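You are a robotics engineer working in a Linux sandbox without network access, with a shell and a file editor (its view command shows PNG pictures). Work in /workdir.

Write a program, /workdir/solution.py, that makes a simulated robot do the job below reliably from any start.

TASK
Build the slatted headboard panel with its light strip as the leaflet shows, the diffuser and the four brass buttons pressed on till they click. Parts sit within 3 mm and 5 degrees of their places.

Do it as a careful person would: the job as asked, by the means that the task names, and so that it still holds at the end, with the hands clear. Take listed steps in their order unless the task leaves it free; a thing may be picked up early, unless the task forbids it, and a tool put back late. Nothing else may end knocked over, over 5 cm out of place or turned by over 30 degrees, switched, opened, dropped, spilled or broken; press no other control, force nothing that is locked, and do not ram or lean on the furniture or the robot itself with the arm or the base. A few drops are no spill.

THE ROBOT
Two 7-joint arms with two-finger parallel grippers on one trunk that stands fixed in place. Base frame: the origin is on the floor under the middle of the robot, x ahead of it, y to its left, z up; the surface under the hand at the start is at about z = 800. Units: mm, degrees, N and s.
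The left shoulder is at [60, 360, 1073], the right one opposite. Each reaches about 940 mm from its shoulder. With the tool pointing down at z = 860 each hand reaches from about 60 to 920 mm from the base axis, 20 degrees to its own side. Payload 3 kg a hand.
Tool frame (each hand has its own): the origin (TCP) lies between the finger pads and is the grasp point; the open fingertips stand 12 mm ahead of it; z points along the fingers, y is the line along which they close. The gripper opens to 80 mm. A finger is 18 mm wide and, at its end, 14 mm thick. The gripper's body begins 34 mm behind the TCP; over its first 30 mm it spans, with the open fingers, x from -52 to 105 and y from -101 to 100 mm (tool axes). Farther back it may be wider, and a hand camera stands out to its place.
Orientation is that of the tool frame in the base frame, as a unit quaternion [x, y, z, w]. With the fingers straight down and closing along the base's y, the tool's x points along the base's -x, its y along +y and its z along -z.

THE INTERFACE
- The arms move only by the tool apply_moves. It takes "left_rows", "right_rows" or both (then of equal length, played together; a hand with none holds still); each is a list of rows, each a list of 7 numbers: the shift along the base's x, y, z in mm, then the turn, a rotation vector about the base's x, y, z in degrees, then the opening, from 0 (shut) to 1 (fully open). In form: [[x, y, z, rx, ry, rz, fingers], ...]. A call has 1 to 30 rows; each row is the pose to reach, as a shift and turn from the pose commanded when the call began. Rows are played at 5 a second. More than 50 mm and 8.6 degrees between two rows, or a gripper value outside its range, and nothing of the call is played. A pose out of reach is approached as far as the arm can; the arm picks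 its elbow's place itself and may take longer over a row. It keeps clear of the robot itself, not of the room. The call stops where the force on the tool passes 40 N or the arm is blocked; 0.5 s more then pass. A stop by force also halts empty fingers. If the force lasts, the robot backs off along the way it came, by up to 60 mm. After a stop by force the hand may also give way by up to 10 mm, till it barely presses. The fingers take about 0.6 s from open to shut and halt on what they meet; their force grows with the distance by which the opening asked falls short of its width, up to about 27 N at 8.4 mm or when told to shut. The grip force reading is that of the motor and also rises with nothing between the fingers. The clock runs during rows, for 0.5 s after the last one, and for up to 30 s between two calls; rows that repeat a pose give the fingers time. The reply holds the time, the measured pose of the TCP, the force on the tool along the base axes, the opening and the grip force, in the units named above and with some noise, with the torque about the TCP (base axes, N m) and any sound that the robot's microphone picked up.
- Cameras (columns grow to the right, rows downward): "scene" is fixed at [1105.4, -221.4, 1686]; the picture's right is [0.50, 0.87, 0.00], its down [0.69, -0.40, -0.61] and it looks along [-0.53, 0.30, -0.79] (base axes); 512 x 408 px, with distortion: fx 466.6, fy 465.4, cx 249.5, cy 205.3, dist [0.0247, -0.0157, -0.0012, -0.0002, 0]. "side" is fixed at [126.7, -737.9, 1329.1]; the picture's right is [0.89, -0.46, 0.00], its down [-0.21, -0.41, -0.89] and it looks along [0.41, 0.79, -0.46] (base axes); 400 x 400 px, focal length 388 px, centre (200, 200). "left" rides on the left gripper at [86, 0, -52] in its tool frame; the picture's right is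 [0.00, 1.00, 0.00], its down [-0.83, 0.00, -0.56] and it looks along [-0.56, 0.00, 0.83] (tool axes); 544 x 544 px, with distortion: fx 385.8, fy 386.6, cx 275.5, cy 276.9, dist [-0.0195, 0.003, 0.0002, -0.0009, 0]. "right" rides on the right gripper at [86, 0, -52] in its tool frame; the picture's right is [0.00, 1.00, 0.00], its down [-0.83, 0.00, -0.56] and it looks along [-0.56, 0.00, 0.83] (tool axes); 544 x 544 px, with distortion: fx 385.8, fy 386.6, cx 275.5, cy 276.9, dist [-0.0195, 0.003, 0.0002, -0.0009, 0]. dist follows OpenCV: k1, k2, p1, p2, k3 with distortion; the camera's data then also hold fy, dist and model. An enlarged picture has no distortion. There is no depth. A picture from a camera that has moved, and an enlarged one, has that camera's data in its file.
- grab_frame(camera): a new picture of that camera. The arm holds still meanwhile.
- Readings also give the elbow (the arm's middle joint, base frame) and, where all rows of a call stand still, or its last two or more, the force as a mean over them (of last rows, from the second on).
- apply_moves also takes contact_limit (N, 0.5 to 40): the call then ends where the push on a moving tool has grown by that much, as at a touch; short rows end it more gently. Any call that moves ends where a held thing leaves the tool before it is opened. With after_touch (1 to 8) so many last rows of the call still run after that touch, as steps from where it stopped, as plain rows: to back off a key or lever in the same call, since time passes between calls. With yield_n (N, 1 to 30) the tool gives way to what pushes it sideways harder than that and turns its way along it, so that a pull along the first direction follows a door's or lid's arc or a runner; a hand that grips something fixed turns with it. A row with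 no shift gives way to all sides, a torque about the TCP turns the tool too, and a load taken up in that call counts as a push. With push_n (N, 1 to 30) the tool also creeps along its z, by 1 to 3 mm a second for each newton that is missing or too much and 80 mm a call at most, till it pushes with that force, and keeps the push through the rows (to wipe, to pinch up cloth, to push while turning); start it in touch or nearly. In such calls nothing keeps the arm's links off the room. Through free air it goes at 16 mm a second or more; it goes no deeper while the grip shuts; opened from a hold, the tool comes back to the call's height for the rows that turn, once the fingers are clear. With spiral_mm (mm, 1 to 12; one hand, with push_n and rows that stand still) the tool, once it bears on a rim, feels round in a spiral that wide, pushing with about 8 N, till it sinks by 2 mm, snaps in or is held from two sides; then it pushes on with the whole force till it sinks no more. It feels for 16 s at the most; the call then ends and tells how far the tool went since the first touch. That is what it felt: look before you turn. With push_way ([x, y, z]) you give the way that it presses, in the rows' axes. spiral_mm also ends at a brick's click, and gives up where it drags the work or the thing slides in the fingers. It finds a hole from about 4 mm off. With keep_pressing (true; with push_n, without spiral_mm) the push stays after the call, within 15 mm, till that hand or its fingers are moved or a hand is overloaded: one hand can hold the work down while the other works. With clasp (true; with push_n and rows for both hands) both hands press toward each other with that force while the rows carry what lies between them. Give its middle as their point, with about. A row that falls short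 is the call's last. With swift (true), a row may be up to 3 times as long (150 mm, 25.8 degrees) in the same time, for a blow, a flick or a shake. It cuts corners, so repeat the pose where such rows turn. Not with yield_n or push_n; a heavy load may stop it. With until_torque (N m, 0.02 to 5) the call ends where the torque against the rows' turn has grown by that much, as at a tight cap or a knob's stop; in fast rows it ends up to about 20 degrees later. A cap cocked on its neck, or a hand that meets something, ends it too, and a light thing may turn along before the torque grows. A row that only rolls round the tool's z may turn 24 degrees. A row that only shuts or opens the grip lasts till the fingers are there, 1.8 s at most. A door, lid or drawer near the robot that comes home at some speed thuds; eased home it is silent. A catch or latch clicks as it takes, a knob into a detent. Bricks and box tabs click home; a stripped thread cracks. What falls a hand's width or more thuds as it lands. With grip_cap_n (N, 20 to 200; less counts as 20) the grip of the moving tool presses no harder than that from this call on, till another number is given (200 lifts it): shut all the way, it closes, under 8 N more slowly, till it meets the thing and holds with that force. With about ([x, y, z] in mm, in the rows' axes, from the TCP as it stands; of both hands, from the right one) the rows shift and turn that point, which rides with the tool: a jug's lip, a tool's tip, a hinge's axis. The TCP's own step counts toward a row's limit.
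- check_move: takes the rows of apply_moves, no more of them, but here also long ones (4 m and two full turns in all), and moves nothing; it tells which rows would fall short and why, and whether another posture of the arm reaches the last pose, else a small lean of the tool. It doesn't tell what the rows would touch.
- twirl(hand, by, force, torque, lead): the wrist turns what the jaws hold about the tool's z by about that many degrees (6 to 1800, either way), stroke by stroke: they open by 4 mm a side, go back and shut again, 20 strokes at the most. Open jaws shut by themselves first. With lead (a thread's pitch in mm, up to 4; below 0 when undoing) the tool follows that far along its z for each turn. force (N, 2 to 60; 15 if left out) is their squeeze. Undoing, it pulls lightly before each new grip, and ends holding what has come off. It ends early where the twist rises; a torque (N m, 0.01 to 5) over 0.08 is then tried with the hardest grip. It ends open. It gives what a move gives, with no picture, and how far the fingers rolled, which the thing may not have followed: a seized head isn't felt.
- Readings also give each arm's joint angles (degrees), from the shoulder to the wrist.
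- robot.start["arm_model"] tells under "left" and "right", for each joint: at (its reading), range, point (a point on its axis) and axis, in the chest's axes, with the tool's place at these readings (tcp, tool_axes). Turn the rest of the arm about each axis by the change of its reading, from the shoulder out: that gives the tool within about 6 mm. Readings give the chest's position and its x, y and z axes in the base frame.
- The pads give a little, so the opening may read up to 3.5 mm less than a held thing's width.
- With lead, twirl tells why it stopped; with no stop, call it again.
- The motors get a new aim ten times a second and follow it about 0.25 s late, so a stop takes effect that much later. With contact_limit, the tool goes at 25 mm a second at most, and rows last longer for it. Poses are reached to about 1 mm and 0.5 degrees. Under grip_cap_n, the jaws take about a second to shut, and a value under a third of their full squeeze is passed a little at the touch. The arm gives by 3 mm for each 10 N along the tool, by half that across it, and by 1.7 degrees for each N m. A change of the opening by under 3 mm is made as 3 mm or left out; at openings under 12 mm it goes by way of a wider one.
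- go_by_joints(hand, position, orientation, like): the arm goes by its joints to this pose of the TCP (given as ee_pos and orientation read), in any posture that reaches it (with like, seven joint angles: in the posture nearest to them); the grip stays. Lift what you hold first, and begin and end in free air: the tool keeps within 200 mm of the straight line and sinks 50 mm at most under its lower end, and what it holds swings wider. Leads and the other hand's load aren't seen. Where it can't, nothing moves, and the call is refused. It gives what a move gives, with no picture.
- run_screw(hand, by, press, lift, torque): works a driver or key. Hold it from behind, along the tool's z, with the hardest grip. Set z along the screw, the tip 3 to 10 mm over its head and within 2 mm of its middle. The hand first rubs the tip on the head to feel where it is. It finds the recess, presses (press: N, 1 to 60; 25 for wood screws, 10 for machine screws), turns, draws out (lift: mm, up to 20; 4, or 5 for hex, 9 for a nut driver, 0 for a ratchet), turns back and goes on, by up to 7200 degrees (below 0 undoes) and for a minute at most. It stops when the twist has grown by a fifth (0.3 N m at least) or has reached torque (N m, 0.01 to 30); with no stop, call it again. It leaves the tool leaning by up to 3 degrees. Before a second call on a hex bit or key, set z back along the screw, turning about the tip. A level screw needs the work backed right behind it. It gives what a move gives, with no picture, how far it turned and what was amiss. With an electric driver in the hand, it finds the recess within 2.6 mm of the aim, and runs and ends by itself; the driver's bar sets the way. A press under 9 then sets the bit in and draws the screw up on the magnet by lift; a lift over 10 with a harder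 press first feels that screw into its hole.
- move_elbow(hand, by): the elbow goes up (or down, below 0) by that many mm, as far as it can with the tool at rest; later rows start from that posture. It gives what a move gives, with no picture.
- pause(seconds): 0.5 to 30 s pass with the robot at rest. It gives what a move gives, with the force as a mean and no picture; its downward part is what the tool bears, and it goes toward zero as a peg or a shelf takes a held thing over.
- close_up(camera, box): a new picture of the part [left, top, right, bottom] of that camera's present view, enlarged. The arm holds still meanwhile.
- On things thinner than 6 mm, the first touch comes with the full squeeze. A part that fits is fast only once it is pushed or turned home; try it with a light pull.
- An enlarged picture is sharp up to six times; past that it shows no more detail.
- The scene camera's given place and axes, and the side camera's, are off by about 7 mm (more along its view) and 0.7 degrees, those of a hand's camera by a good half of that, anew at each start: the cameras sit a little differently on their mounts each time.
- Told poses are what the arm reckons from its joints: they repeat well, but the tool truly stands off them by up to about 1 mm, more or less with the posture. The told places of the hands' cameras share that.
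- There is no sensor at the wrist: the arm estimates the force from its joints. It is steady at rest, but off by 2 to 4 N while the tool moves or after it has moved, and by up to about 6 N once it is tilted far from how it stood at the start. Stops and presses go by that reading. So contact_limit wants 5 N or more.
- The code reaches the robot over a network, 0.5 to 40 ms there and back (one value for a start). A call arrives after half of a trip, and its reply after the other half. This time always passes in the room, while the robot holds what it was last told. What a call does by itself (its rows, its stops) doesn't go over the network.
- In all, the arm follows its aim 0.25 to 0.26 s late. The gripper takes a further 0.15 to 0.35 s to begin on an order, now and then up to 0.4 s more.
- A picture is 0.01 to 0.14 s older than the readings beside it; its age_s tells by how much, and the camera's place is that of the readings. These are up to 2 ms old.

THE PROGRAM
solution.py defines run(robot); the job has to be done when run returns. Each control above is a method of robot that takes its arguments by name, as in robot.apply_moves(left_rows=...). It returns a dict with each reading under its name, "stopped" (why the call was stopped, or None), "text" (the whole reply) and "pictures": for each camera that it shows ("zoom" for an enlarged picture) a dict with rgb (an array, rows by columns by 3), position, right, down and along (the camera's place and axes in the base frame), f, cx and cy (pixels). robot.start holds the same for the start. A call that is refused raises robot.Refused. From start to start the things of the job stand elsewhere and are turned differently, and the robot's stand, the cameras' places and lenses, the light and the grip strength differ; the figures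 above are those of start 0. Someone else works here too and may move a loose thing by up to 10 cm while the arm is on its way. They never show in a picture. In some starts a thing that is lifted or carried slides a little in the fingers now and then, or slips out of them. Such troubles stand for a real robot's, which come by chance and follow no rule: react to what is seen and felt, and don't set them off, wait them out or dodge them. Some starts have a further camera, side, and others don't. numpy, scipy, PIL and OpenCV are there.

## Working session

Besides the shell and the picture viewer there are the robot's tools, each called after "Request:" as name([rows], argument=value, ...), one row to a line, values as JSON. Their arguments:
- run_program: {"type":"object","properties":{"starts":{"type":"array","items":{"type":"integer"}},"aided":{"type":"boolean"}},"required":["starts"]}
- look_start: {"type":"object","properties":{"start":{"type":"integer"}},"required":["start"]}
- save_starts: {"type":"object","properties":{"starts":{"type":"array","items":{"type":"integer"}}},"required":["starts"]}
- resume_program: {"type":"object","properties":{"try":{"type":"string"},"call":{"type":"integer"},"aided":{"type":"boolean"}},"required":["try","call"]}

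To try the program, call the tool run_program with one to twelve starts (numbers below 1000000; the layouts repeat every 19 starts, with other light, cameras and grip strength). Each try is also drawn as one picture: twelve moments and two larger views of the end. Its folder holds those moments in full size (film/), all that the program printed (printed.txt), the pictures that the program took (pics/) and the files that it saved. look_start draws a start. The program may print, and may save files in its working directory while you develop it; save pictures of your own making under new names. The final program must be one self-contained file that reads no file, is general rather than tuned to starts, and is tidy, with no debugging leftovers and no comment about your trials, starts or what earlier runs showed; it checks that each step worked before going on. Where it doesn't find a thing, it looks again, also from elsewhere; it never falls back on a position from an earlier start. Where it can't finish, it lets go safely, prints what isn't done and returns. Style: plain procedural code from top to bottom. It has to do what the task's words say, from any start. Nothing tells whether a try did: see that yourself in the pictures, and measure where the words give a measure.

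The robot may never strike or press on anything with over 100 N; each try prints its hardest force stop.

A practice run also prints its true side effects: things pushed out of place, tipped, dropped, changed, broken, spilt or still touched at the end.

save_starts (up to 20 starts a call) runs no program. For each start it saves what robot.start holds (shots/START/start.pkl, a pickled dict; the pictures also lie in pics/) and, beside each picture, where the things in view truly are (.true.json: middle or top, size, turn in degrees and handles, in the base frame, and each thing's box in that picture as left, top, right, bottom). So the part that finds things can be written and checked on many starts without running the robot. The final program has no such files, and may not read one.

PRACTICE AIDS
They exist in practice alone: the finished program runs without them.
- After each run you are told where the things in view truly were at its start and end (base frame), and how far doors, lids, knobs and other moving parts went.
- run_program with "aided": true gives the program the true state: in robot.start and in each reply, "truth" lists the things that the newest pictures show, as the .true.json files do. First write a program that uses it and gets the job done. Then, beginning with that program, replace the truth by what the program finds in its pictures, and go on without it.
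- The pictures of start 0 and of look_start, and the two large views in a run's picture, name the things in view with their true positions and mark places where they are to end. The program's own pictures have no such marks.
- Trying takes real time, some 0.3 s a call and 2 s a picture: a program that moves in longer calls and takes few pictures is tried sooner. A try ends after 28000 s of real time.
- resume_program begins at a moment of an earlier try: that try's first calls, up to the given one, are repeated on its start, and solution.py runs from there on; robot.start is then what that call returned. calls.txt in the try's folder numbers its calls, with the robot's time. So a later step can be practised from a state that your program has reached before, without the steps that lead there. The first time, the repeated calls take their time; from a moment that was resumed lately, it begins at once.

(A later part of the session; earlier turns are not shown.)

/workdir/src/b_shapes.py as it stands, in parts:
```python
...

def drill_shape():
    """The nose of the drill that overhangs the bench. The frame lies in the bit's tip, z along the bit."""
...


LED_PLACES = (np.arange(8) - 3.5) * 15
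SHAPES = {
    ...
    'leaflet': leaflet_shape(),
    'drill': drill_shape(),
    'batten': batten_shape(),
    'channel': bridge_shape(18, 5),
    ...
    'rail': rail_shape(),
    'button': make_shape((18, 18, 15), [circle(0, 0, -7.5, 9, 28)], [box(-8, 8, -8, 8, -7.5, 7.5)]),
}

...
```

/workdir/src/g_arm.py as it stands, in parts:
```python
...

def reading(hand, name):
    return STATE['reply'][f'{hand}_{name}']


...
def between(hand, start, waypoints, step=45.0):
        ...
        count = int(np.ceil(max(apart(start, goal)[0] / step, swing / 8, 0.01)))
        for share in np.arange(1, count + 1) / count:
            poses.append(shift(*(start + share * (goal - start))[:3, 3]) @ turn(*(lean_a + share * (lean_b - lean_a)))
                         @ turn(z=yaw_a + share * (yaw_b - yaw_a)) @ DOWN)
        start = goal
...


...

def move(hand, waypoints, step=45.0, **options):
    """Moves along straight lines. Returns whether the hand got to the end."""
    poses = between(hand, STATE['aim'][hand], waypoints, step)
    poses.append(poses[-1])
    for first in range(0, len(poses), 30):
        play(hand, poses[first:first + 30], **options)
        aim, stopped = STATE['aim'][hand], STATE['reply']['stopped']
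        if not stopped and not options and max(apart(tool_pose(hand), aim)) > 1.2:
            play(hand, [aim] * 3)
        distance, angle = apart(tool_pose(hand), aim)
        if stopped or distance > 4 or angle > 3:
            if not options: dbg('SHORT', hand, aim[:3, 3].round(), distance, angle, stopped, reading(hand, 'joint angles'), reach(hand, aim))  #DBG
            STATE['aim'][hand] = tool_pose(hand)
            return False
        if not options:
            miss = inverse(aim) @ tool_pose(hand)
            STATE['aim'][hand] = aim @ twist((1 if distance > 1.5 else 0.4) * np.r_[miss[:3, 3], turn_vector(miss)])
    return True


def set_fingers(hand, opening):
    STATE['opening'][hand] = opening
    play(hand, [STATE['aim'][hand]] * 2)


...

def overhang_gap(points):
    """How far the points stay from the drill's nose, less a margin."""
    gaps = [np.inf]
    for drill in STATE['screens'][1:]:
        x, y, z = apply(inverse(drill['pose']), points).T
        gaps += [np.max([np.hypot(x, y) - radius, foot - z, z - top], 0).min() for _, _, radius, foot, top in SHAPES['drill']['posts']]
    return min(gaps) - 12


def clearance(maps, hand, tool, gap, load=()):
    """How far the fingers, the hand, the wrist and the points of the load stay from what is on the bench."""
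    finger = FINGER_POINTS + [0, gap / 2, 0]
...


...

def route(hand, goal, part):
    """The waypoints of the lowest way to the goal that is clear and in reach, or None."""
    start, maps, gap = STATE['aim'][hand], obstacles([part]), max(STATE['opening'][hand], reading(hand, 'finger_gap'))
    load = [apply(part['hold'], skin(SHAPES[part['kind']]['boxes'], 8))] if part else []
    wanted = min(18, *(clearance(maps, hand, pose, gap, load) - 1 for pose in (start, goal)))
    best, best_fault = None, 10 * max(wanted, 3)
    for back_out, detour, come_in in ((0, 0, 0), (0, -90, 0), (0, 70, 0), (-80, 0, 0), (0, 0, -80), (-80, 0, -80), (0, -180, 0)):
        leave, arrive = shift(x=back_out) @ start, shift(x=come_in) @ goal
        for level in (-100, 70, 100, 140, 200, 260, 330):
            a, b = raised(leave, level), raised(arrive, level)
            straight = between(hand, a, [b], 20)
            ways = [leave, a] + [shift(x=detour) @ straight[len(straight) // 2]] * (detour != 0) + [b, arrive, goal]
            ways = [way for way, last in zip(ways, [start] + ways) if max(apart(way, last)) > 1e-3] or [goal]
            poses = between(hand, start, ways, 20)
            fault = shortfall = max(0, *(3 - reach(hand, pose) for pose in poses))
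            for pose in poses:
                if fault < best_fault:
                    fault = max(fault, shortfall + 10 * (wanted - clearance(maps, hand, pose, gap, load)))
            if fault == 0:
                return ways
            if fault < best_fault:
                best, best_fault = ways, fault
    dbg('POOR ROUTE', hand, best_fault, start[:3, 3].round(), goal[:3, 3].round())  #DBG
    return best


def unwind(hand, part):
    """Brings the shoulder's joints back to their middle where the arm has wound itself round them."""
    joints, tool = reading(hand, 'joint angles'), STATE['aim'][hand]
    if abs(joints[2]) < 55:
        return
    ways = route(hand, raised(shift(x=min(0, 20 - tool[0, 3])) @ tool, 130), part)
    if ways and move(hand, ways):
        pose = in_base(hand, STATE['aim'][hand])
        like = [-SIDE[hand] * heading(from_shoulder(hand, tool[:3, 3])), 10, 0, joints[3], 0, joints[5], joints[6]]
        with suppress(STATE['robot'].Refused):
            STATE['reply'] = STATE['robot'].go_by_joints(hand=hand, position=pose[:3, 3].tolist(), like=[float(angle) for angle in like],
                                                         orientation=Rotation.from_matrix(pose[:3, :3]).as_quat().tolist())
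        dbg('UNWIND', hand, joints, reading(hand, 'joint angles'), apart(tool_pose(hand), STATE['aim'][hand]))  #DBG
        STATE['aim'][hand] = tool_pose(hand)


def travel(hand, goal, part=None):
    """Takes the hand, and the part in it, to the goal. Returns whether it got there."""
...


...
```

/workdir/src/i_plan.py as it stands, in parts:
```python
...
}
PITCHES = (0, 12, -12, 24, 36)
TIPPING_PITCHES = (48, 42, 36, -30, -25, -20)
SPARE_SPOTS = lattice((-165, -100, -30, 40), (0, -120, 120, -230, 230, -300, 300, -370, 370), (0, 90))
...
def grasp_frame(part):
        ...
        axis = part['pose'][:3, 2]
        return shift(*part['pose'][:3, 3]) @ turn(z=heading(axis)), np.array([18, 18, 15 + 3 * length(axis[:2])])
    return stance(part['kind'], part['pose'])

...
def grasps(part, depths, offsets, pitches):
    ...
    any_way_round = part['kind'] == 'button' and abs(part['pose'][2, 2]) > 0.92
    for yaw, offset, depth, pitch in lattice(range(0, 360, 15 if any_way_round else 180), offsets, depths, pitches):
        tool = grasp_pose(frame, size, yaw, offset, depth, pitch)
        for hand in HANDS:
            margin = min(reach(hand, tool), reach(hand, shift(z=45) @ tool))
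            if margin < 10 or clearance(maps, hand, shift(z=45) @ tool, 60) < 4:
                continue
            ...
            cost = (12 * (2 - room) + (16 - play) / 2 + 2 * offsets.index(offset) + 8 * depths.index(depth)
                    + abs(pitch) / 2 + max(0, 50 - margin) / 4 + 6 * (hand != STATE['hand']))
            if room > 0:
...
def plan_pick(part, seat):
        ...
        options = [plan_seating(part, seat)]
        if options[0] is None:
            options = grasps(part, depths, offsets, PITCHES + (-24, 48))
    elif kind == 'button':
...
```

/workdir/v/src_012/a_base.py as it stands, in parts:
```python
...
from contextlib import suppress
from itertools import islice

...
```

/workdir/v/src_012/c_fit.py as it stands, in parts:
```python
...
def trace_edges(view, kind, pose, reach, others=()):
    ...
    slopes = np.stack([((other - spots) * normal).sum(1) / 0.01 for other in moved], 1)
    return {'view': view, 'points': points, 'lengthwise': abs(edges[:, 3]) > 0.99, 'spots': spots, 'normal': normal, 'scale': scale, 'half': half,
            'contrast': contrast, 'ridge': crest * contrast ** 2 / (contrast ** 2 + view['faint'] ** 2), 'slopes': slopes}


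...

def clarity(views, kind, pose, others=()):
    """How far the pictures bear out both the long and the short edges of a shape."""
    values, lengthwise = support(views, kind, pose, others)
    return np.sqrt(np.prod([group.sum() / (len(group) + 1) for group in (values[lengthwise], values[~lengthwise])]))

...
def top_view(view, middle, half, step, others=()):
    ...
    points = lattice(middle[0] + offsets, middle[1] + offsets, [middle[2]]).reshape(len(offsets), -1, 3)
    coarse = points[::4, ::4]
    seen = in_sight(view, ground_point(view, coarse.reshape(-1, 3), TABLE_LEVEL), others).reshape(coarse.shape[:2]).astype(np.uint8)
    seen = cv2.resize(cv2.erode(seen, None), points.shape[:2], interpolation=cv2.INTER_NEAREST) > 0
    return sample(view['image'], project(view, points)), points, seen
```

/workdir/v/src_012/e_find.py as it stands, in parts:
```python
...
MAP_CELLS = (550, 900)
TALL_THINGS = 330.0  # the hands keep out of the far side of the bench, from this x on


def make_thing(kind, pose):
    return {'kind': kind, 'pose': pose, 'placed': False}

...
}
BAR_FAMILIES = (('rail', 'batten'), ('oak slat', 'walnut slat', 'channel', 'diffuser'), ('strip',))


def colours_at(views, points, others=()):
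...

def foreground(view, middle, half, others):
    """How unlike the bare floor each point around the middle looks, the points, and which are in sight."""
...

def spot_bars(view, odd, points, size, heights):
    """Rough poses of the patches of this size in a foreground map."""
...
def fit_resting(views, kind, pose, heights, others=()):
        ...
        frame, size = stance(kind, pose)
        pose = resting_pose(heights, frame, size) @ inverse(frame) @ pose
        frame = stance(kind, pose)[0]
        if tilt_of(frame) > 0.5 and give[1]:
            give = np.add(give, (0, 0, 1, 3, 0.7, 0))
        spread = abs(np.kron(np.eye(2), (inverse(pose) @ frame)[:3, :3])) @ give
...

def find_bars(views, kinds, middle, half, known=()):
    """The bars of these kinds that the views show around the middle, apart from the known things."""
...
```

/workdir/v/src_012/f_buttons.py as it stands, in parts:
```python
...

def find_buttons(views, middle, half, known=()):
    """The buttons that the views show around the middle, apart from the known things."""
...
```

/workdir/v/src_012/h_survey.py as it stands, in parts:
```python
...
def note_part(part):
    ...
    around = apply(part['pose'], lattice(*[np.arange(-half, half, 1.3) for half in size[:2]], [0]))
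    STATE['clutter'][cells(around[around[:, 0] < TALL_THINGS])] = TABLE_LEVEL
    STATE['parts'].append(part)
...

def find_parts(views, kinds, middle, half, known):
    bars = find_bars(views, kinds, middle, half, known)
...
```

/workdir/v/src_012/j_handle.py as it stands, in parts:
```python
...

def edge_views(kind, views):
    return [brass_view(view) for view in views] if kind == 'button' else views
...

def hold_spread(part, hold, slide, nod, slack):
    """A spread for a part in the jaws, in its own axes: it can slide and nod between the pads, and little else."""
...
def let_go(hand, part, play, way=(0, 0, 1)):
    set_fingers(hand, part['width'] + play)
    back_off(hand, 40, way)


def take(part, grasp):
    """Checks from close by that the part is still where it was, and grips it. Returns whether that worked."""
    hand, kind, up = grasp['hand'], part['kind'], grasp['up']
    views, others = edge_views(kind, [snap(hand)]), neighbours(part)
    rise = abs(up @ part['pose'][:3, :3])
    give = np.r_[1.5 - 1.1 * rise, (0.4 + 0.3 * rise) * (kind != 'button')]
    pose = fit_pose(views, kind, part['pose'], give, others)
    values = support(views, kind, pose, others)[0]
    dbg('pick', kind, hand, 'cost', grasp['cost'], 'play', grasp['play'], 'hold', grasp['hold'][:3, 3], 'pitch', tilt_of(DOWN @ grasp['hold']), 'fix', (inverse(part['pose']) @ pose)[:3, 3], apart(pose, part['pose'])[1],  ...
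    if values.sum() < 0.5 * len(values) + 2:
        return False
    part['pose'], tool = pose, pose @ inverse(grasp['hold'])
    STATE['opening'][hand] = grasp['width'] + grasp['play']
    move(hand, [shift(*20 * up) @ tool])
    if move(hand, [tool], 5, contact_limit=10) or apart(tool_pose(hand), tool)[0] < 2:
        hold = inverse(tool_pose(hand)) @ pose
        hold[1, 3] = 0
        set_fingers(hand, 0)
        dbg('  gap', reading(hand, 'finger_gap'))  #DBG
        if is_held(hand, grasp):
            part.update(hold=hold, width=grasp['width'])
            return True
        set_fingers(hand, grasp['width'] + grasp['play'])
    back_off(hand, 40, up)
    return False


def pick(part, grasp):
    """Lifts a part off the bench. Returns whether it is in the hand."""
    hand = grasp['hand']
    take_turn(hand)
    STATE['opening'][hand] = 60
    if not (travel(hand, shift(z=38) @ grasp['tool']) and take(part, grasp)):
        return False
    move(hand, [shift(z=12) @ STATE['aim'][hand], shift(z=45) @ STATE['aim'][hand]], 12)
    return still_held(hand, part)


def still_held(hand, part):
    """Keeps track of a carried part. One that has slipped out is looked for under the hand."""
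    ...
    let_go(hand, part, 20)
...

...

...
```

```bash
cd /workdir && cp -r src v/src_013 && python - <<'EOF'
import re
def sub(f,a,b,n=1):
    s=open('src/'+f).read(); assert s.count(a)>=1,(f,a); assert n!=1 or s.count(a)==1,(f,a,s.count(a)); open('src/'+f,'w').write(s.replace(a,b))
def cut(f,start,end,new):
    s=open('src/'+f).read(); i=s.index(start); j=s.index(end,i) if end else len(s); open('src/'+f,'w').write(s[:i]+new+s[j:])

# ---- shapes
cut('b_shapes.py','def drill_shape():','LED_PLACES','''def nose_shape(sections, rims):
    """The round nose of a tool that overhangs the bench. The frame lies in its tip, z along it."""
    posts = [(0, 0, radius, foot, top) for radius, foot, top in sections]
    boxes = [box(-0.7 * radius, 0.7 * radius, -0.7 * radius, 0.7 * radius, foot, top) for radius, foot, top in sections]
    return make_shape((56, 56, 260), [circle(0, 0, z, radius, 12 + int(1.5 * radius)) for z, radius in rims], boxes, posts)


def assembly_shape(parts):
    """The panel with these parts in their seats, as one shape."""
    panel = SHAPES['panel']
    edges, boxes = [panel['edges']], [panel['boxes']]
    for part in parts:
        shape, pose = SHAPES[part['kind']], part['pose']
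        edges.append(np.hstack([apply(pose, shape['edges'][:, :3]), shape['edges'][:, 3:] @ pose[:3, :3].T]))
        boxes.append(np.sort(apply(pose, shape['boxes']), 1))
    return make_shape(panel['size'], edges, np.vstack(boxes), panel['posts'])


''')
sub('b_shapes.py',"    'drill': drill_shape(),\n","""    'drill': nose_shape(((3.2, 0, 45), (20, 45, 100), (28, 100, 260)), ((0, 3.2), (45, 8.5), (92, 20.5), (113, 26))),
    'glue gun': nose_shape(((7, 0, 32), (15, 32, 85), (24, 85, 165), (6, 165, 240)), ((32, 10), (165, 20))),
""")
sub('b_shapes.py',"[circle(0, 0, -7.5, 9, 28)], [box(-8, 8, -8, 8, -7.5, 7.5)]),","[circle(0, 0, -7.5, 9, 28)],\n                         [box(-x, x, -y, y, -7.5, 7.5) for x, y in ((8.5, 4), (7, 7), (4, 8.5))]),")

# ---- fitting
sub('c_fit.py',"""    return {'view': view, 'points': points, 'lengthwise': abs(edges[:, 3]) > 0.99, 'spots': spots, 'normal': normal, 'scale': scale, 'half': half,
            'contrast': contrast, 'ridge': crest * contrast ** 2 / (contrast ** 2 + view['faint'] ** 2), 'slopes': slopes}""",
"""    return {'view': view, 'points': points, 'lengthwise': abs(edges[:, 3]) > 0.99, 'spots': spots, 'normal': normal,
            'scale': scale, 'half': half, 'slopes': slopes, 'contrast': contrast,
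            'ridge': crest * contrast ** 2 / (contrast ** 2 + view['faint'] ** 2)}""")
sub('c_fit.py','''def clarity(views''','''def share(values):
    """The mean, a little lower where the values are few."""
    return values.sum() / (len(values) + 2)


def clarity(views''')
sub('c_fit.py',"    return np.sqrt(np.prod([group.sum() / (len(group) + 1) for group in (values[lengthwise], values[~lengthwise])]))",
"    return share(values) if kind == 'button' else np.sqrt(share(values[lengthwise]) * share(values[~lengthwise]))")
sub('c_fit.py',"""    coarse = points[::4, ::4]
    seen = in_sight(view, ground_point(view, coarse.reshape(-1, 3), TABLE_LEVEL), others).reshape(coarse.shape[:2]).astype(np.uint8)
""","""    coarse = ground_point(view, points[::4, ::4], TABLE_LEVEL)
    seen = in_sight(view, coarse.reshape(-1, 3), others).reshape(coarse.shape[:2]).astype(np.uint8)
""")
sub('g_arm.py',"for share in np.arange(1, count + 1) / count:\n            poses.append(shift(*(start + share * (goal - start))[:3, 3]) @ turn(*(lean_a + share * (lean_b - lean_a)))\n                         @ turn(z=yaw_a + share * (yaw_b - yaw_a)) @ DOWN)",
"for part in np.arange(1, count + 1) / count:\n            poses.append(shift(*(start + part * (goal - start))[:3, 3]) @ turn(*(lean_a + part * (lean_b - lean_a)))\n                         @ turn(z=yaw_a + part * (yaw_b - yaw_a)) @ DOWN)".replace('part','done'))

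# ---- finding
cut('e_find.py','def foreground(','def spot_bars','''def over_panel(point):
    return (abs(point[:2]) < [125, 170]).all()


def foreground(view, middle, half, others):
    """How unlike the bare floor each point around the middle looks, the points, and which are in sight.

    Known things are left out. In a look at the panel, the bars seated on it count as floor.
    """
    is_floor = [over_panel(middle) and other['placed'] and other['kind'] in SHADES for other in others]
    image, points, seen = top_view(view, (*middle[:2], 0), half, CELL, [other for other, floor in zip(others, is_floor) if not floor])
    shades = shade_of(view, cv2.blur(image, (2, 2)))
    on_board = off_board(ground_point(view, points, BOARD_LEVEL))
    on_panel = (abs(points[..., :2]) - [105, 150]).max(-1)
    bare = [likeness(shades, 'table') * (on_board > -5), likeness(shades, 'board') * (on_board < 5),
            likeness(shades, 'panel') * (on_panel < 5)]
    for bar in compress(others, is_floor):
        bounds = np.array([[-0.5], [0.5]]) * SHAPES[bar['kind']]['size']
        covered = behind(points.reshape(-1, 3), view['eye'][:3, 3], bar['pose'], bounds[None], 2)
        bare.append(likeness(shades, bar['kind']) * covered.reshape(seen.shape))
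    return ((1 - np.max(bare, 0)) * seen * on_bench(points)).astype(np.float32), points, seen


''')
sub('a_base.py','import islice','import compress, islice')
sub('e_find.py','''        pose = resting_pose(heights, frame, size) @ inverse(frame) @ pose
''','''        pose = resting_pose(heights, frame, size) @ inverse(frame) @ pose
        if kind == 'rail' and pose[2, 1] < -0.7:  # on its lip, a rail leans
            pose = shift(z=-4.9) @ pose @ turn(x=16.4)
''')
cut('e_find.py','def find_bars(',None,'''def rated_bar(views, kind, pose, others):
    colour = colour_match(views, kind, pose, others)
    return {**make_thing(kind, pose), 'colour': colour, 'clarity': clarity(views, kind, pose, others) * min(colour + 0.3, 1)}


def find_bars(views, kinds, middle, half, known, hints=()):
    """The bars of these kinds that the views show around the middle or near the hints, apart from the known things."""
    heights, others, guesses = relief([*STATE['fixed'], *known]), [*STATE['screens'], *known], []
    for hint in hints:
        pose = fit_pose(views, hint['kind'], hint['pose'], (2, 2, 2, 2, 1, 1), others)
        guesses.append(rated_bar(views, hint['kind'], pose, others))
    for view in views:
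        odd, points, _ = foreground(view, middle, half, others)
        for family in BAR_FAMILIES:
            wanted = [kind for kind in family if kind in kinds]
            for pose in spot_bars(view, odd, points, SHAPES[wanted[-1]]['size'], heights) if wanted else ():
                for kind in wanted:
                    explained = any(other['clarity'] > 0.8 and overlap(make_thing(kind, pose), other) > 0.6 for other in guesses)
                    if not explained and colour_match([view], kind, pose) > 0.4:
                        guesses.append(rated_bar(views, kind, fit_bar(views, kind, pose, heights, others), others))
    STATE['dbg'] = guesses  #DBG
    found = []
    for guess in sorted(guesses, key=lambda guess: -guess['clarity'] - 0.2 * guess['colour']):
        is_new = all(overlap(guess, other) <= 0.3 for other in [*found, *known])
        if is_new and guess['clarity'] > DOUBTFUL and guess['colour'] > 0.5:
            found.append(guess)
    return found


''')
sub('e_find.py',"('strip',))\n","('strip',))\nDOUBTFUL, SURE = 0.45, 0.7  # grades of clarity\n")
cut('f_buttons.py','def find_buttons(',None,'''def find_buttons(views, middle, half, known):
    """The buttons that the views show around the middle, apart from the known things."""
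    heights, others = relief([*STATE['fixed'], *known]), [*STATE['screens'], *known]
    masks = [other for other in others if other['kind'] != 'button' and not (other['placed'] and over_panel(middle))]
    tinted, found = [brass_view(view) for view in views], []

    def is_new(place):
        return all(length(place - other['pose'][:3, 3]) > 11 for other in [*found, *known] if other['kind'] == 'button')

    for view in views:
        for spot in spot_buttons(view, middle, half, masks):
            sight = ground_point(view, spot, np.arange(70.0, TABLE_LEVEL, -1)[:, None])
            rests = abs(sight[:, 2] - 8 - heights[cells(sight)]) < 0.6
            place = sight[np.argmax(rests if rests.any() else sight[:, 2] - 8 < heights[cells(sight)])]
            if not all(is_new(point) for point in place + [[0, 0, 0], [0, 0, -6]]):
                continue
            button = make_thing('button', fit_button(tinted, place, others))
            button['clarity'] = clarity(tinted, 'button', button['pose'], others)
            core = button['pose'][:3, 3] + lattice(*[(-4, 0, 4)] * 3)
            shades = np.vstack([shade_of(view, colours) for view, colours in zip(views, colours_at(views, core, others))])
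            if button['clarity'] > 0.5 and share(brass(shades)) > 0.6 and is_new(button['pose'][:3, 3]):
                found.append(button)
    return found


def edge_views(kind, views):
    return [brass_view(view) for view in views] if kind == 'button' else views


''')

# ---- arm
cut('g_arm.py','def move(','def set_fingers','''def move(hand, waypoints, step=45.0, **options):
    """Moves along straight lines. Returns whether the hand got to the end; if not, it rests where it got to."""
    poses = between(hand, STATE['aim'][hand], waypoints, step)
    poses.append(poses[-1])
    for first in range(0, len(poses), 30):
        play(hand, poses[first:first + 30], **options)
        aim = STATE['aim'][hand]
        if not STATE['reply']['stopped'] and not options and max(apart(tool_pose(hand), aim)) > 1.2:
            play(hand, [aim] * 3)
        distance, angle = apart(tool_pose(hand), aim)
        if STATE['reply']['stopped'] or distance > 4 or angle > 3:
            if not options or not STATE['reply']['stopped']: dbg('SHORT', hand, aim[:3, 3].round(), distance, angle, dbg_text(), reading(hand, 'joint angles'), reach(hand, aim))  #DBG
            if not STATE['reply']['stopped']:
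                play(hand, (between(hand, aim, [tool_pose(hand)]) + [tool_pose(hand)] * 2)[:30])
            STATE['aim'][hand] = tool_pose(hand)
            return False
        if not options:
            miss = inverse(aim) @ tool_pose(hand)
            STATE['aim'][hand] = aim @ twist((1 if distance > 1.5 else 0.4) * np.r_[miss[:3, 3], turn_vector(miss)])
    return True


''')
cut('g_arm.py','def overhang_gap','def clearance','''def overhang_gap(points):
    """How far the points stay from the noses of the drill and the glue gun, less a margin."""
    gaps = [np.inf]
    for nose in STATE['screens'][1:]:
        x, y, z = apply(inverse(nose['pose']), points).T
        for _, _, radius, foot, top in SHAPES[nose['kind']]['posts']:
            gaps.append(np.max([np.hypot(x, y) - radius, foot - z, z - top], 0).min())
    return min(gaps) - 12


''')
cut('g_arm.py','def route(','def travel','''def route(hand, goal, part):
    """The waypoints of a low and short way to the goal that is clear and in reach, or None."""
    start, maps, gap = STATE['aim'][hand], obstacles([part]), max(STATE['opening'][hand], reading(hand, 'finger_gap'))
    load = [apply(part['hold'], skin(SHAPES[part['kind']]['boxes'], 8))] if part else []
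    wanted = min(18, *(clearance(maps, hand, pose, gap, load) - 1 for pose in (start, goal)))
    best, best_fault = None, 10 * max(wanted, 3)
    for level, back_out, detour, come_in in ROUTES:
        if 0 < level < min(start[2, 3], goal[2, 3]):
            continue
        leave, arrive = shift(x=back_out) @ start, shift(x=come_in) @ goal
        a, b = raised(leave, level), raised(arrive, level)
        straight = between(hand, a, [b], 20)
        ways = [leave, a] + [shift(x=detour) @ straight[len(straight) // 2]] * (detour != 0) + [b, arrive, goal]
        ways = [way for way, last in zip(ways, [start] + ways) if max(apart(way, last)) > 1e-3] or [goal]
        poses = between(hand, start, ways, 20)
        fault = shortfall = max(0, *(3 - reach(hand, pose) for pose in poses))
        for pose in poses:
            if fault < best_fault:
                fault = max(fault, shortfall + 10 * (wanted - clearance(maps, hand, pose, gap, load)))
        if fault == 0:
            return ways
        if fault < best_fault:
            best, best_fault = ways, fault
    dbg('POOR ROUTE', hand, best_fault, start[:3, 3].round(), goal[:3, 3].round())  #DBG
    return best


def unwind(hand, part):
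    """Brings the shoulder's joints back to their middle where the arm has wound itself round them."""
    if abs(reading(hand, 'joint angles')[2]) < 50:
        return
    x, y, z = STATE['aim'][hand][:3, 3]
    level = shift(min(x, 20), y, max(z, 130)) @ turn(z=lean_and_yaw(hand, STATE['aim'][hand])[1]) @ DOWN
    ways = route(hand, level, part) or route(hand, raised(STATE['aim'][hand], 130), part)
    if ways and move(hand, ways):
        pose, joints = in_base(hand, STATE['aim'][hand]), reading(hand, 'joint angles')
        like = [-SIDE[hand] * float(heading(from_shoulder(hand, level[:3, 3]))), 10, 0, joints[3], 0, joints[5], joints[6]]
        orientation = Rotation.from_matrix(pose[:3, :3]).as_quat()
        with suppress(STATE['robot'].Refused):
            STATE['reply'] = STATE['robot'].go_by_joints(hand=hand, position=pose[:3, 3].tolist(),
                                                         orientation=orientation.tolist(), like=like)
        dbg('UNWIND', hand, joints, reading(hand, 'joint angles'))  #DBG
        STATE['aim'][hand] = tool_pose(hand)


''')
sub('g_arm.py','''

def reading(''','''# A route is (level, shift along x at its start, in its middle, at its end).
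ROUTES = sorted(((level, *shifts) for level in (0, 70, 100, 140, 200, 260, 330)
                 for shifts in ((0, 0, 0), (0, -90, 0), (0, 70, 0), (-80, 0, 0), (0, 0, -80), (-80, 0, -80), (0, -180, 0))),
                key=lambda route: 1.5 * max(route[0], 50) + sum(map(abs, route[1:])))


def reading(''')

# ---- survey
cut('h_survey.py','def find_parts(',None,'''def loose_parts():
    return [part for part in STATE['parts'] if not part['placed']]


def neighbours(part):
    return STATE['fixed'][:1] + STATE['screens'] + [other for other in STATE['parts'] if other is not part]


def refit(views, part, up=(0, 0, 1)):
    """Fits a part from where it was last seen. Returns the pose, and how clearly each edge sample shows."""
    kind, rise = part['kind'], abs(up @ part['pose'][:3, :3])
    views, others = edge_views(kind, views), neighbours(part)
    pose = fit_pose(views, kind, part['pose'], np.r_[1.5 - 1.1 * rise, (0.4 + 0.3 * rise) * (kind != 'button')], others)
    return pose, support(views, kind, pose, others)[0]


def take_stock(views, middle, half):
    """Checks the known parts against the views and looks for the missing and doubtful ones. Returns those found."""
    for part in loose_parts():
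        values = refit(views, part)[1]
        if len(values) > 25 and values.mean() < 0.35:
            part['clarity'] = min(part['clarity'], values.mean())
    sure = [part for part in STATE['parts'] if part['placed'] or part['clarity'] > SURE]
    kinds = [kind for kind in WANTED if sum(part['kind'] == kind for part in sure) < WANTED[kind]]
    hints = [part for part in loose_parts() if part['clarity'] <= SURE and part['kind'] != 'button' and over_panel(part['pose'][:3, 3])]
    found = find_bars(views, kinds, middle, half, sure, hints)
    if 'button' in kinds:
        found += find_buttons(views, middle, half, sure + found)
    for part in found:
        rivals = [other for other in loose_parts() if overlap(part, other) > 0.3]
        if all(other['clarity'] < part['clarity'] for other in rivals):
            for other in rivals:
                part['misses'] = other['misses']
                forget(other)
            note_part(part)
    dbg_save('stock', views=[view['call'] for view in views], middle=middle, half=half, sure=sure, kinds=kinds, hints=hints, found=found)  #DBG
    return [part for part in found if any(part is other for other in STATE['parts'])]


def scan(middle, distance=450):
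    """Looks over a zone of the bench and notes the parts there. Returns the views."""
    middle = np.array([*middle, BOARD_LEVEL], float)
    hand = min(HANDS, key=lambda hand: length(from_shoulder(hand, middle)) - 150 * (hand == STATE['hand']))
    views = look(hand, middle, [(distance, -35, 16), (distance, 35, 16)])
    for part in take_stock(views, middle, 0.62 * distance):
        dbg_part('  scan', part)  #DBG
        pass  #DBG
    return views


def survey():
    """Finds the panel, calibrates both hands on it and takes stock of the parts. Returns whether that worked."""
    for hand in HANDS:
        move(hand, [raised(STATE['aim'][hand], 1200)])
    view = find_panel()
    if view is None:
        return False
    STATE['fixed'] = [make_thing('panel', np.eye(4)), make_thing('jig', np.eye(4))]
    for zone in KEEP_OUT:
        rows, columns = cells(np.array(zone))
        STATE['clutter'][rows[0]:rows[1] + 1, columns[0]:columns[1] + 1] = 400
    STATE['screens'] = leaflet, *noses = [make_thing('leaflet', shift(158, 0, TABLE_LEVEL)),
                                          make_thing('drill', shift(180, 380, 180) @ turn(y=90)),
                                          make_thing('glue gun', shift(110, -550, 100) @ turn(z=-60) @ turn(y=90))]
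    measure_screen([view], leaflet, (15, 20, 0, 0, 0, 3))
    for hand, zone, nose in zip(HANDS, ZONES, noses):
        if not calibrate_hand(hand):
            return False
        measure_screen(look(hand, apply(nose['pose'], [0, 0, 60]), [(300, -35, 30), (300, 35, 30)]), nose, (4, 15, 20, 2, 0, 0))
        views = scan(zone)
        if views:
            note_clutter(views, np.add(zone, (80, 0)), 260)
    measure_screen(scan(ZONES[2]), leaflet, (6, 9, 0, 0, 0, 1.5))
    return True


def inspect(part):
    """Takes a close look at a loose part. Returns the part as freshly measured, or None where it is gone."""
    kind, size = part['kind'], SHAPES[part['kind']]['size'][0]
    distance = max(1.15 * size + 60, 170)
    for _ in range(2):
        place = part['pose'][:3, 3]
        views = look(looking_hand(place), place, [(distance, -35, 26), (distance, 35, 26)])
        for other in loose_parts():
            if other['kind'] == kind and length(other['pose'][:3, 3] - place) < 30:
                other['clarity'] = min(other['clarity'], DOUBTFUL)
        found = [other for other in take_stock(views, place, size / 2 + 100) if other['kind'] == kind]
        forget(part)
        if not found:
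            dbg('GONE', kind, place)  #DBG
            return None
        part = min(found, key=lambda other: length(other['pose'][:3, 3] - place) - 150 * other['clarity'])
        dbg_part('inspect', part)  #DBG
        if len(views) == 2 and length(part['pose'][:3, 3] - place) < 40:
            break
    return part


def look_for(kind, place):
    """Looks for a part that has gone missing about this place, and on the panel, where it would be in the way."""
    for middle, distance in ((place[:2], 300), ((0, 0), 360), (place[:2], 450)):
        if sum(part['placed'] or part['clarity'] > 0.55 for part in parts_of(kind)) < WANTED[kind]:
            scan(middle, distance)


def locate(kind, seat):
    """A loose part of this kind, freshly measured. Searches the whole bench where none is known."""
    for zone in [None] + [(zone, 450) for zone in ZONES] + [(zone, 320) for zone in FAR_ZONES]:
        if zone:
            scan(*zone)
        for _ in range(WANTED[kind] + 1):
            loose = [part for part in loose_parts() if part['kind'] == kind]
            if not loose:
                break
            known = min(loose, key=lambda part: awkwardness(part, seat))
            part = inspect(known)
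            if part:
                return part
            look_for(kind, known['pose'][:3, 3])
    return None


def awkwardness(part, seat):
    """Parts that lie on the panel come first, and doubtful ones last."""
    place = part['pose'][:3, 3]
    return length(place - seat[:3, 3]) - 2000 * over_panel(place) + 1000 * (part['clarity'] < 0.6) + 100 * len(part['misses'])


''')
sub('h_survey.py',"""    for part in take_stock(views, middle, 0.62 * distance):
        dbg_part('  scan', part)  #DBG
        pass  #DBG
""","""    take_stock(views, middle, 0.62 * distance)
    dbg_parts('scan')  #DBG
""")
sub('e_find.py',"    return {'kind': kind, 'pose': pose, 'placed': False}",'''    """The misses of a part are the poses of the tool with which taking it has failed."""
    return {'kind': kind, 'pose': pose, 'placed': False, 'misses': []}''')
sub('e_find.py',"TALL_THINGS = 330.0  # the hands keep out of the far side of the bench, from this x on\n","""TALL_THINGS = 330.0  # the far side of the bench, from this x on
KEEP_OUT = (((TALL_THINGS, -900), (600, 900)), ((40, -900), (600, -630)))  # where the workshop's tools stand
""")
sub('h_survey.py',"    STATE['clutter'][cells(around[around[:, 0] < TALL_THINGS])] = TABLE_LEVEL","    STATE['clutter'][cells(around[on_bench(around)])] = TABLE_LEVEL")

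# ---- plan
sub('i_plan.py',"""        return shift(*part['pose'][:3, 3]) @ turn(z=heading(axis)), np.array([18, 18, 15 + 3 * length(axis[:2])])""",
"""        yaw = heading(axis) * (abs(axis[2]) <= 0.92)
        return shift(*part['pose'][:3, 3]) @ turn(z=yaw), np.array([18, 18, 15 + 3 * length(axis[:2])])""")
sub('i_plan.py',"range(0, 360, 15 if any_way_round else 180)","range(0, 360, 10 if any_way_round else 180)")
sub('i_plan.py',"""        for hand in HANDS:
            margin = min(reach(hand, tool), reach(hand, shift(z=45) @ tool))
            if margin < 10 or clearance(maps, hand, shift(z=45) @ tool, 60) < 4:""","""        misses = sum(distance < 8 and angle < 25 for distance, angle in (apart(tool, miss) for miss in part['misses']))
        for hand in HANDS:
            margin = min(reach(hand, tool), reach(hand, shift(z=HOVER) @ tool))
            if margin < 10 or clearance(maps, hand, shift(z=HOVER) @ tool, 60) < 4:""")
sub('i_plan.py',"+ 6 * (hand != STATE['hand']))","+ 6 * (hand != STATE['hand']) + 10 * misses)")
sub('i_plan.py',"PITCHES = (0, 12, -12, 24, 36)\n","HOVER = 45\nPITCHES = (0, 12, -12, 24, 36)\n")
sub('i_plan.py',"""        if options[0] is None:
            options = grasps(part, depths, offsets, PITCHES + (-24, 48))""","""        if options[0] is None:
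            options = grasps(part, depths, offsets, PITCHES + (-24,)) or grasps(part, depths, offsets, (42, 48))""")

# ---- handling
cut('j_handle.py','def edge_views','def hold_spread','')
cut('j_handle.py','def take(','def carry','''def take(part, grasp):
    """Checks from close by that the part is still where it was, and grips it. Returns whether that worked."""
    hand, up = grasp['hand'], grasp['up']
    pose, values = refit([snap(hand)], part, up)
    dbg('pick', part['kind'], hand, 'cost', grasp['cost'], 'play', grasp['play'], 'hold', grasp['hold'][:3, 3], 'pitch', tilt_of(DOWN @ grasp['hold']), 'fix', (inverse(part['pose']) @ pose)[:3, 3], apart(pose, part['pose'])[1], 'support', values.mean(), len(values))  #DBG
    if share(values) < 0.5:
        return False
    part['pose'], tool = pose, pose @ inverse(grasp['hold'])
    set_fingers(hand, grasp['width'] + grasp['play'])
    move(hand, [shift(*HOVER * up) @ tool])
    if move(hand, [tool], 5, contact_limit=10) or apart(tool_pose(hand), tool)[0] < 2:
        hold = inverse(tool_pose(hand)) @ pose
        hold[1, 3] = 0
        dbg('  miss', (inverse(tool) @ tool_pose(hand))[:3, 3])  #DBG
        set_fingers(hand, 0)
        dbg('  gap', reading(hand, 'finger_gap'))  #DBG
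        if is_held(hand, grasp):
            part.update(hold=hold, width=grasp['width'])
            return True
        set_fingers(hand, grasp['width'] + grasp['play'])
    dbg('  TAKE FAILED', (inverse(tool) @ tool_pose(hand))[:3, 3])  #DBG
    back_off(hand, HOVER, up)
    return False


def pick(part, grasp):
    """Lifts a part off the bench. Returns whether it is in the hand."""
    hand = grasp['hand']
    take_turn(hand)
    STATE['opening'][hand] = 60
    if not (travel(hand, shift(z=HOVER) @ grasp['tool']) and take(part, grasp)):
        part['misses'].append(grasp['tool'])
        return False
    move(hand, [shift(z=12) @ STATE['aim'][hand], shift(z=HOVER) @ STATE['aim'][hand]], 12)
    return still_held(hand, part)


def still_held(hand, part):
    """Keeps track of a carried part. One that has slipped out is looked for under the hand."""
    part['pose'] = tool_pose(hand) @ part['hold']
    if is_held(hand, part):
        return True
    dbg('LOST', part['kind'], part['pose'][:3, 3], reading(hand, 'finger_gap'))  #DBG
    let_go(hand, part, 20)
    forget(part)
    look_for(part['kind'], part['pose'][:3, 3])
    return False


def measure_hold(hand, part):
    """Looks how the part sits in the fingers. Returns the view, or None where it can't be made out."""
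    kind, view = part['kind'], snap(hand)
    views, part['pose'] = edge_views(kind, [view]), view['tool'] @ part['hold']
    ends_seen = (~support(views, kind, part['pose'])[1]).sum() > 5
    pose, best = None, 0.5
    for slide, nod in ((1.2, 1), (3, 2)) if kind == 'button' else ((1.2, 1), (5, 5), (9, 10), (20, 2)):
        trial = search_pose(views, kind, part['pose'], hold_spread(part, part['hold'], slide, nod, 0.3))
        trial = fit_pose(views, kind, trial, hold_spread(part, part['hold'], 1.2, 1, 0.4))
        merit = clarity(views, kind, trial) if ends_seen else share(support(views, kind, trial)[0])
        if merit > best:
            pose, best = trial, merit + (0.1 if kind == 'button' else 0.05)
        if best > 0.8:
            break
    dbg_hover(view, part, pose)  #DBG
    if pose is None:
        dbg('  HOLD NOT SEEN', merit)  #DBG
        return None
    dbg('  hold change', (inverse(part['pose']) @ pose)[:3, 3], turn_vector(inverse(part['pose']) @ pose), 'merit', best - 0.05, slide)  #DBG
    part['pose'], part['hold'] = pose, inverse(view['tool']) @ pose
    return view


''')
sub('j_handle.py',"    set_fingers(hand, part['width'] + play)\n","    set_fingers(hand, part.pop('width') + play)\n")
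sub('j_handle.py',"    del part['width']\n","",2)
sub('j_handle.py',"def lower(hand, part, goal, force=9):","def lower(hand, part, goal, force):")
sub('j_handle.py',"""    move(hand, [shift(z=8) @ goal @ inverse(part['hold'])], 15)
    lower(hand, part, goal, 7)
    let_go""","""    lower(hand, part, goal, 8)
    if not still_held(hand, part):
        return False
    let_go""")
sub('j_handle.py',"move(taker, [shift(*38 * up) @ tool], 25)","move(taker, [shift(*HOVER * up) @ tool], 25)")
sub('j_handle.py',"""    meeting = shift(*apply""","""    meeting = shift(*apply""")
sub('j_handle.py',"key=lambda pose: pose[:3, 2] @ up)","key=lambda pose: (pose[:3, 2] - 0.1 * pose[:3, 1]) @ up)")
EOF
cat > src/k_seat.py <<'EOF'
# ---------------------------------------------------------------- seating the parts
# For each kind: how far above its seat it first meets what takes it, and how far above its seat it may be let go.

ENTRY = {'batten': 14, 'channel': 14, 'strip': 5, 'diffuser': 6, 'oak slat': 14, 'walnut slat': 14, 'rail': 48, 'button': 10}
RELEASE = {**{kind: 2.25 for kind in ENTRY}, 'button': 4.75}
RAIL_STOP = 11  # the slats stop the fingers this high; from there a rail slides down its dowels
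CLICKING = ('diffuser', 'button')


def find_assembly(views, part):
    """Where the panel, with all that is seated on it, lies in these views."""
    SHAPES['assembly'] = assembly_shape([other for other in STATE['parts'] if other['placed'] and other is not part])
    pose = fit_pose(views, 'assembly', np.eye(4), (2, 2, 0.5, 0.1, 0.1, 0.2), [part])
    dbg('  assembly', (pose @ part['pose'] - part['pose'])[:3, 3], heading(pose[:, 0]), share(support(views, 'assembly', pose, [part])[0]))  #DBG
    return pose if share(support(views, 'assembly', pose, [part])[0]) > 0.4 else np.eye(4)


def hover(hand, part, pose):
    """Brings the held part down to this pose as exactly as the arm can. Returns whether the way was free."""
    tool = pose @ inverse(part['hold'])
    move(hand, [shift(z=height_over(hand, part, pose)) @ tool])
    if not move(hand, [shift(z=1.5) @ tool], 5, contact_limit=9):
        return False
    for rise in (0, 1.5, 0):
        move(hand, [shift(z=rise) @ tool], 15)
        miss = (tool_pose(hand) @ part['hold'] - pose)[:2, 3]
        if length(miss) < 0.4:
            break
    dbg('  hover miss', miss)  #DBG
    return True


def feel_in(hand, part, goal, radius):
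    """Feels round for the seat with a light push, then eases back to its middle. Returns how high the part stays."""
    play(hand, [STATE['aim'][hand]] * 2, push_n=8, spiral_mm=radius, push_way=[0, 0, -1])
    STATE['aim'][hand] = tool_pose(hand)
    dbg('  FELT', (tool_pose(hand) @ part['hold'] - goal)[:3, 3], reading(hand, 'force'), [l[-30:] for l in dbg_text() if 'since' in l])  #DBG
    height = height_over(hand, part, goal)
    move(hand, [shift(*(goal - part['pose'])[:2, 3]) @ STATE['aim'][hand]], 1, contact_limit=15)
    return height


def seat_part(hand, part, seat):
    """Puts the held part into its seat and lets go. Returns whether it was let go there."""
    kind = part['kind']
    for radius in (2, 3, 4):
        view = carry(hand, part, shift(z=ENTRY[kind] + 22) @ seat) and measure_hold(hand, part)
        if not view:
            return False
        found = find_assembly([view], part)
        aim = shift(*(found @ seat - seat)[:2, 3]) @ seat @ turn(z=heading(found[:, 0]))
        aim = dbg_offset(aim, kind, radius - 2)  #DBG
        goal = shift(z=RAIL_STOP * (kind == 'rail')) @ aim
        if hover(hand, part, shift(z=ENTRY[kind] + 2.5) @ aim) and lower(hand, part, goal, 12) > RELEASE[kind]:
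            if is_held(hand, part) and height_over(hand, part, aim) < ENTRY[kind] + 3:
                feel_in(hand, part, goal, radius)
        if not still_held(hand, part):
            return False
        if height_over(hand, part, goal) < RELEASE[kind]:
            let_go(hand, part, 3.5)
            part['pose'] = seat
            return True
        dbg('  NOT IN', height_over(hand, part, goal))  #DBG
        move(hand, [shift(z=ENTRY[kind] + 22 - height_over(hand, part, aim)) @ STATE['aim'][hand]], 10)
    return False


def press(point, limits):
    """Presses on the point with shut fingers, harder each time, till a click is heard."""
    maps, clicks = obstacles(), STATE['clicks']
    options = [(hand, shift(*point) @ turn(z=yaw) @ shift(z=12) @ DOWN) for hand in HANDS for yaw in range(0, 360, 45)]
    options = [(hand, tool) for hand, tool in options
               if reach(hand, tool) > 15 and clearance(maps, hand, shift(z=15) @ tool, 0) > 0]
    if not options:
        return
    hand, tool = min(options, key=lambda pair: 200 * (pair[0] != STATE['hand']) + apart(pair[1], STATE['aim'][pair[0]])[1])
    take_turn(hand)
    STATE['opening'][hand] = 0
    if travel(hand, shift(z=30) @ tool):
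        set_fingers(hand, 0)
        move(hand, [shift(z=8) @ tool], 5, contact_limit=9)
        for limit in limits:
            if STATE['clicks'] == clicks:
                move(hand, [shift(z=-14) @ tool], 2, contact_limit=limit)
                dbg('  press', limit, tool_pose(hand)[2, 3] - 12 - point[2], reading(hand, 'force'))  #DBG
        back_off(hand)


def off_seat(kind, pose, seat):
    """How far the corners of a part in this pose lie from where they belong: sideways, and in all."""
    if kind == 'button':
        corners, seats = np.array([(0, 0, -7.5), (0, 0, 7.5)]), [seat]
    else:
        corners, seats = lattice(*[(-0.5, 0.5)] * 3) * SHAPES[kind]['size'], equal_poses(kind, seat)
    misses = [apply(pose, corners) - apply(each, corners) for each in seats]
    return min((length(miss[:, :2]).max(), length(miss).max()) for miss in misses)


def check_seated(part, seat):
    """Looks at a part that is about in its seat. Returns whether it sits there."""
    kind = part['kind']
    distance = max(0.9 * SHAPES[kind]['size'][0] + 60, 150)
    views = look(looking_hand(seat[:3, 3]), seat[:3, 3], [(distance, -40, 28), (distance, 40, 28)])
    assembly, others = find_assembly(views, part), neighbours(part)
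    dbg_check(views, part, seat)  #DBG
    views, part['clarity'] = edge_views(kind, views), 0.0
    for start, nod in ((seat, 0.6), (shift(z=4) @ seat, 3)):
        pose = fit_pose(views, kind, assembly @ start, (1.5, 1, 1.5 + nod, 1, nod, 0.5 * (kind != 'button')), others)
        merit = share(support(views, kind, pose, others)[0])
        if merit > part['clarity'] + 0.05:
            part['pose'], part['clarity'] = inverse(assembly) @ pose, merit
    dbg('  seated', kind, (part['pose'] - seat)[:3, 3], turn_vector(part['pose'] @ inverse(seat)), part['clarity'], off_seat(kind, part['pose'], seat)[1])  #DBG
    return part['clarity'] > 0.55 and off_seat(kind, part['pose'], seat)[1] < 2.9


def press_home(part, seat, clicks):
    """Presses on a part that has yet to click, or doesn't sit right. Returns whether it is home."""
    kind = part['kind']
    top = apply(seat, [0, -5 * (kind == 'rail'), SHAPES[kind]['size'][2] / 2])
    for limits in ((16, 26), (26, 34)) if kind in CLICKING else ((), (12,)):
        if limits and STATE['clicks'] == clicks:
            press(top, limits)
        if kind in CLICKING and STATE['clicks'] > clicks:
            return True
        if check_seated(part, seat) and kind not in CLICKING:
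            return True
        if part['clarity'] < 0.55 or off_seat(kind, part['pose'], seat)[0] > 3.5:
            break
    return False


def suits_seat(part):
    """Whether the part is held from above, and not too deep for its seat."""
    kind = part['kind']
    tips = apply(inverse(part['hold']), [(-9, 0, 12), (9, 0, 12)])
    depth = SHAPES[kind]['size'][2] / 2 - tips[:, 2].min()
    return tilt_of(DOWN @ part['hold']) < 38 and depth < GRASPS[kind][0][0] + 1.8 and abs(part['hold'][1, 2]) < 0.1


def bring(part, seat):
    """Takes a part to its seat, or else nearer to being seated. Returns whether it was let go in the seat."""
    kind, grasp = part['kind'], plan_pick(part, seat)
    if grasp is None:
        dbg('NO GRASP', kind)  #DBG
        part['misses'].append(part['pose'])
    if grasp is None or not pick(part, grasp):
        return False
    for _ in range(2 * (kind != 'button' and length(part['hold'][:2, 3]) > 40)):
        if is_upright(kind, DOWN @ part['hold']) or not hand_over(STATE['hand'], part):
            break
    hand = STATE['hand']
    if is_held(hand, part) and suits_seat(part):
        goal = best_goal(hand, part['hold'], equal_poses(kind, seat), part['width'], seat_maps(part))[0]
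        if goal is not None and seat_part(hand, part, goal):
            return True
        if goal is not None and is_held(hand, part):
            put_aside(hand, part, seat)
            scan((0, 0), 360)
    if is_held(hand, part):
        put_aside(hand, part, seat)
    return False


def clear_panel(kind, seat):
    """Takes stray parts of other kinds off the panel."""
    for stray in loose_parts():
        if stray['kind'] != kind and over_panel(stray['pose'][:3, 3]):
            part = inspect(stray)
            grasp = part and over_panel(part['pose'][:3, 3]) and plan_pick(part, seat)
            if grasp and pick(part, grasp):
                put_aside(grasp['hand'], part, seat)


def install(kind, seat):
    """Finds a part of this kind and puts it into the seat. Returns whether it sits there."""
    clicks, pressed = STATE['clicks'], False
    for _ in range(12):
        clear_panel(kind, seat)
        part = locate(kind, seat)
        if part is None:
            return False
        fell_in = not pressed and is_upright(kind, part['pose']) and off_seat(kind, part['pose'], seat)[0] < 3
        pressed = fell_in or bring(part, seat)
        if pressed and press_home(part, seat, clicks):
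            part.update(pose=seat, placed=True)
            return True
    return False


EOF
cat > src/z_run.py <<'EOF'
# ---------------------------------------------------------------- the job, in the leaflet's order

STEPS = ([('batten', shift(x, 0, 10) @ turn(z=90)) for x in (45, -45)]
         + [('channel', shift(z=15)), ('strip', shift(z=24.3)), ('diffuser', shift(z=28.5))]
         + [('oak slat', shift(0, notch * NOTCH_PITCH, 19.5)) for notch in (-3, -1, 1, 3)]
         + [('walnut slat', shift(0, notch * NOTCH_PITCH, 19.5)) for notch in (-2, 2)]
         + [('rail', shift(88 * way, 0, 19) @ turn(z=90 * way)) for way in (1, -1)]
         + [('button', shift(x, y, 45.5)) for x, y in TALL_DOWELS])


def begin(robot):
    STATE.update({'robot': robot, 'reply': robot.start, 'hand': 'left', 'clicks': 0, 'tint': {},
                  'fixed': [], 'screens': [], 'parts': [], 'clutter': np.full(MAP_CELLS, TABLE_LEVEL, np.float32),
                  'frame': {hand: np.eye(4) for hand in HANDS}, 'mount': {hand: np.eye(4) for hand in HANDS},
                  'opening': {hand: 80 for hand in HANDS}})
    STATE['aim'] = {hand: tool_pose(hand) for hand in HANDS}


def unseen_parts():
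    """A last look over the work. Returns the kinds of the seated parts that it doesn't show in their seats."""
    views = look(STATE['hand'], (0, 0, 30), [(330, -40, 22), (330, 40, 22)])
    unseen = []
    for part in STATE['parts']:
        values = refit(views, part)[1] if part['placed'] else ()
        dbg('  last look', part['kind'], len(values), share(np.array(values)))  #DBG
        if len(values) > 25 and values.mean() < 0.3:
            unseen.append(part['kind'])
    return unseen


def clear_hands():
    """Sets down what a hand still holds, and takes both hands out of the way."""
    for hand in (STATE['hand'], other_hand(STATE['hand'])):
        with suppress(STATE['robot'].Refused):
            STATE['aim'][hand] = tool_pose(hand)
            for part in loose_parts():
                if hand == STATE['hand'] and is_held(hand, part):
                    put_aside(hand, part, np.eye(4))
            park(hand)


def run(robot):
    begin(robot)
    left_to_do, unseen = list(STEPS), []
    first = dbg_resume(); del left_to_do[:first or 0]  #DBG
    try:
        if survey():
            while left_to_do:
                if dbg_checkpoint(len(STEPS) - len(left_to_do)): return  #DBG
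                if not install(*left_to_do[0]):
                    break
                del left_to_do[0]
            unseen = unseen_parts()
    except robot.Refused as refusal:
        print('The robot refused a move:', refusal)
    clear_hands()
    dbg_checkpoint(len(STEPS) - len(left_to_do), True)  #DBG
    if left_to_do or unseen:
        print('Not done:', ', '.join(unseen + [kind for kind, _ in left_to_do]))
EOF
python build.py && grep -n "last seen\|failures" src/*.py; cat runs/013_start20/calls.txt | sed -n 1,3p
```

```text
src/h_survey.py:93:    """Fits a part from where it was last seen. Returns the pose, and how clearly each edge sample shows."""
1 1.4 s apply_moves
2 2.9 s apply_moves
3 5.0 s apply_moves
```

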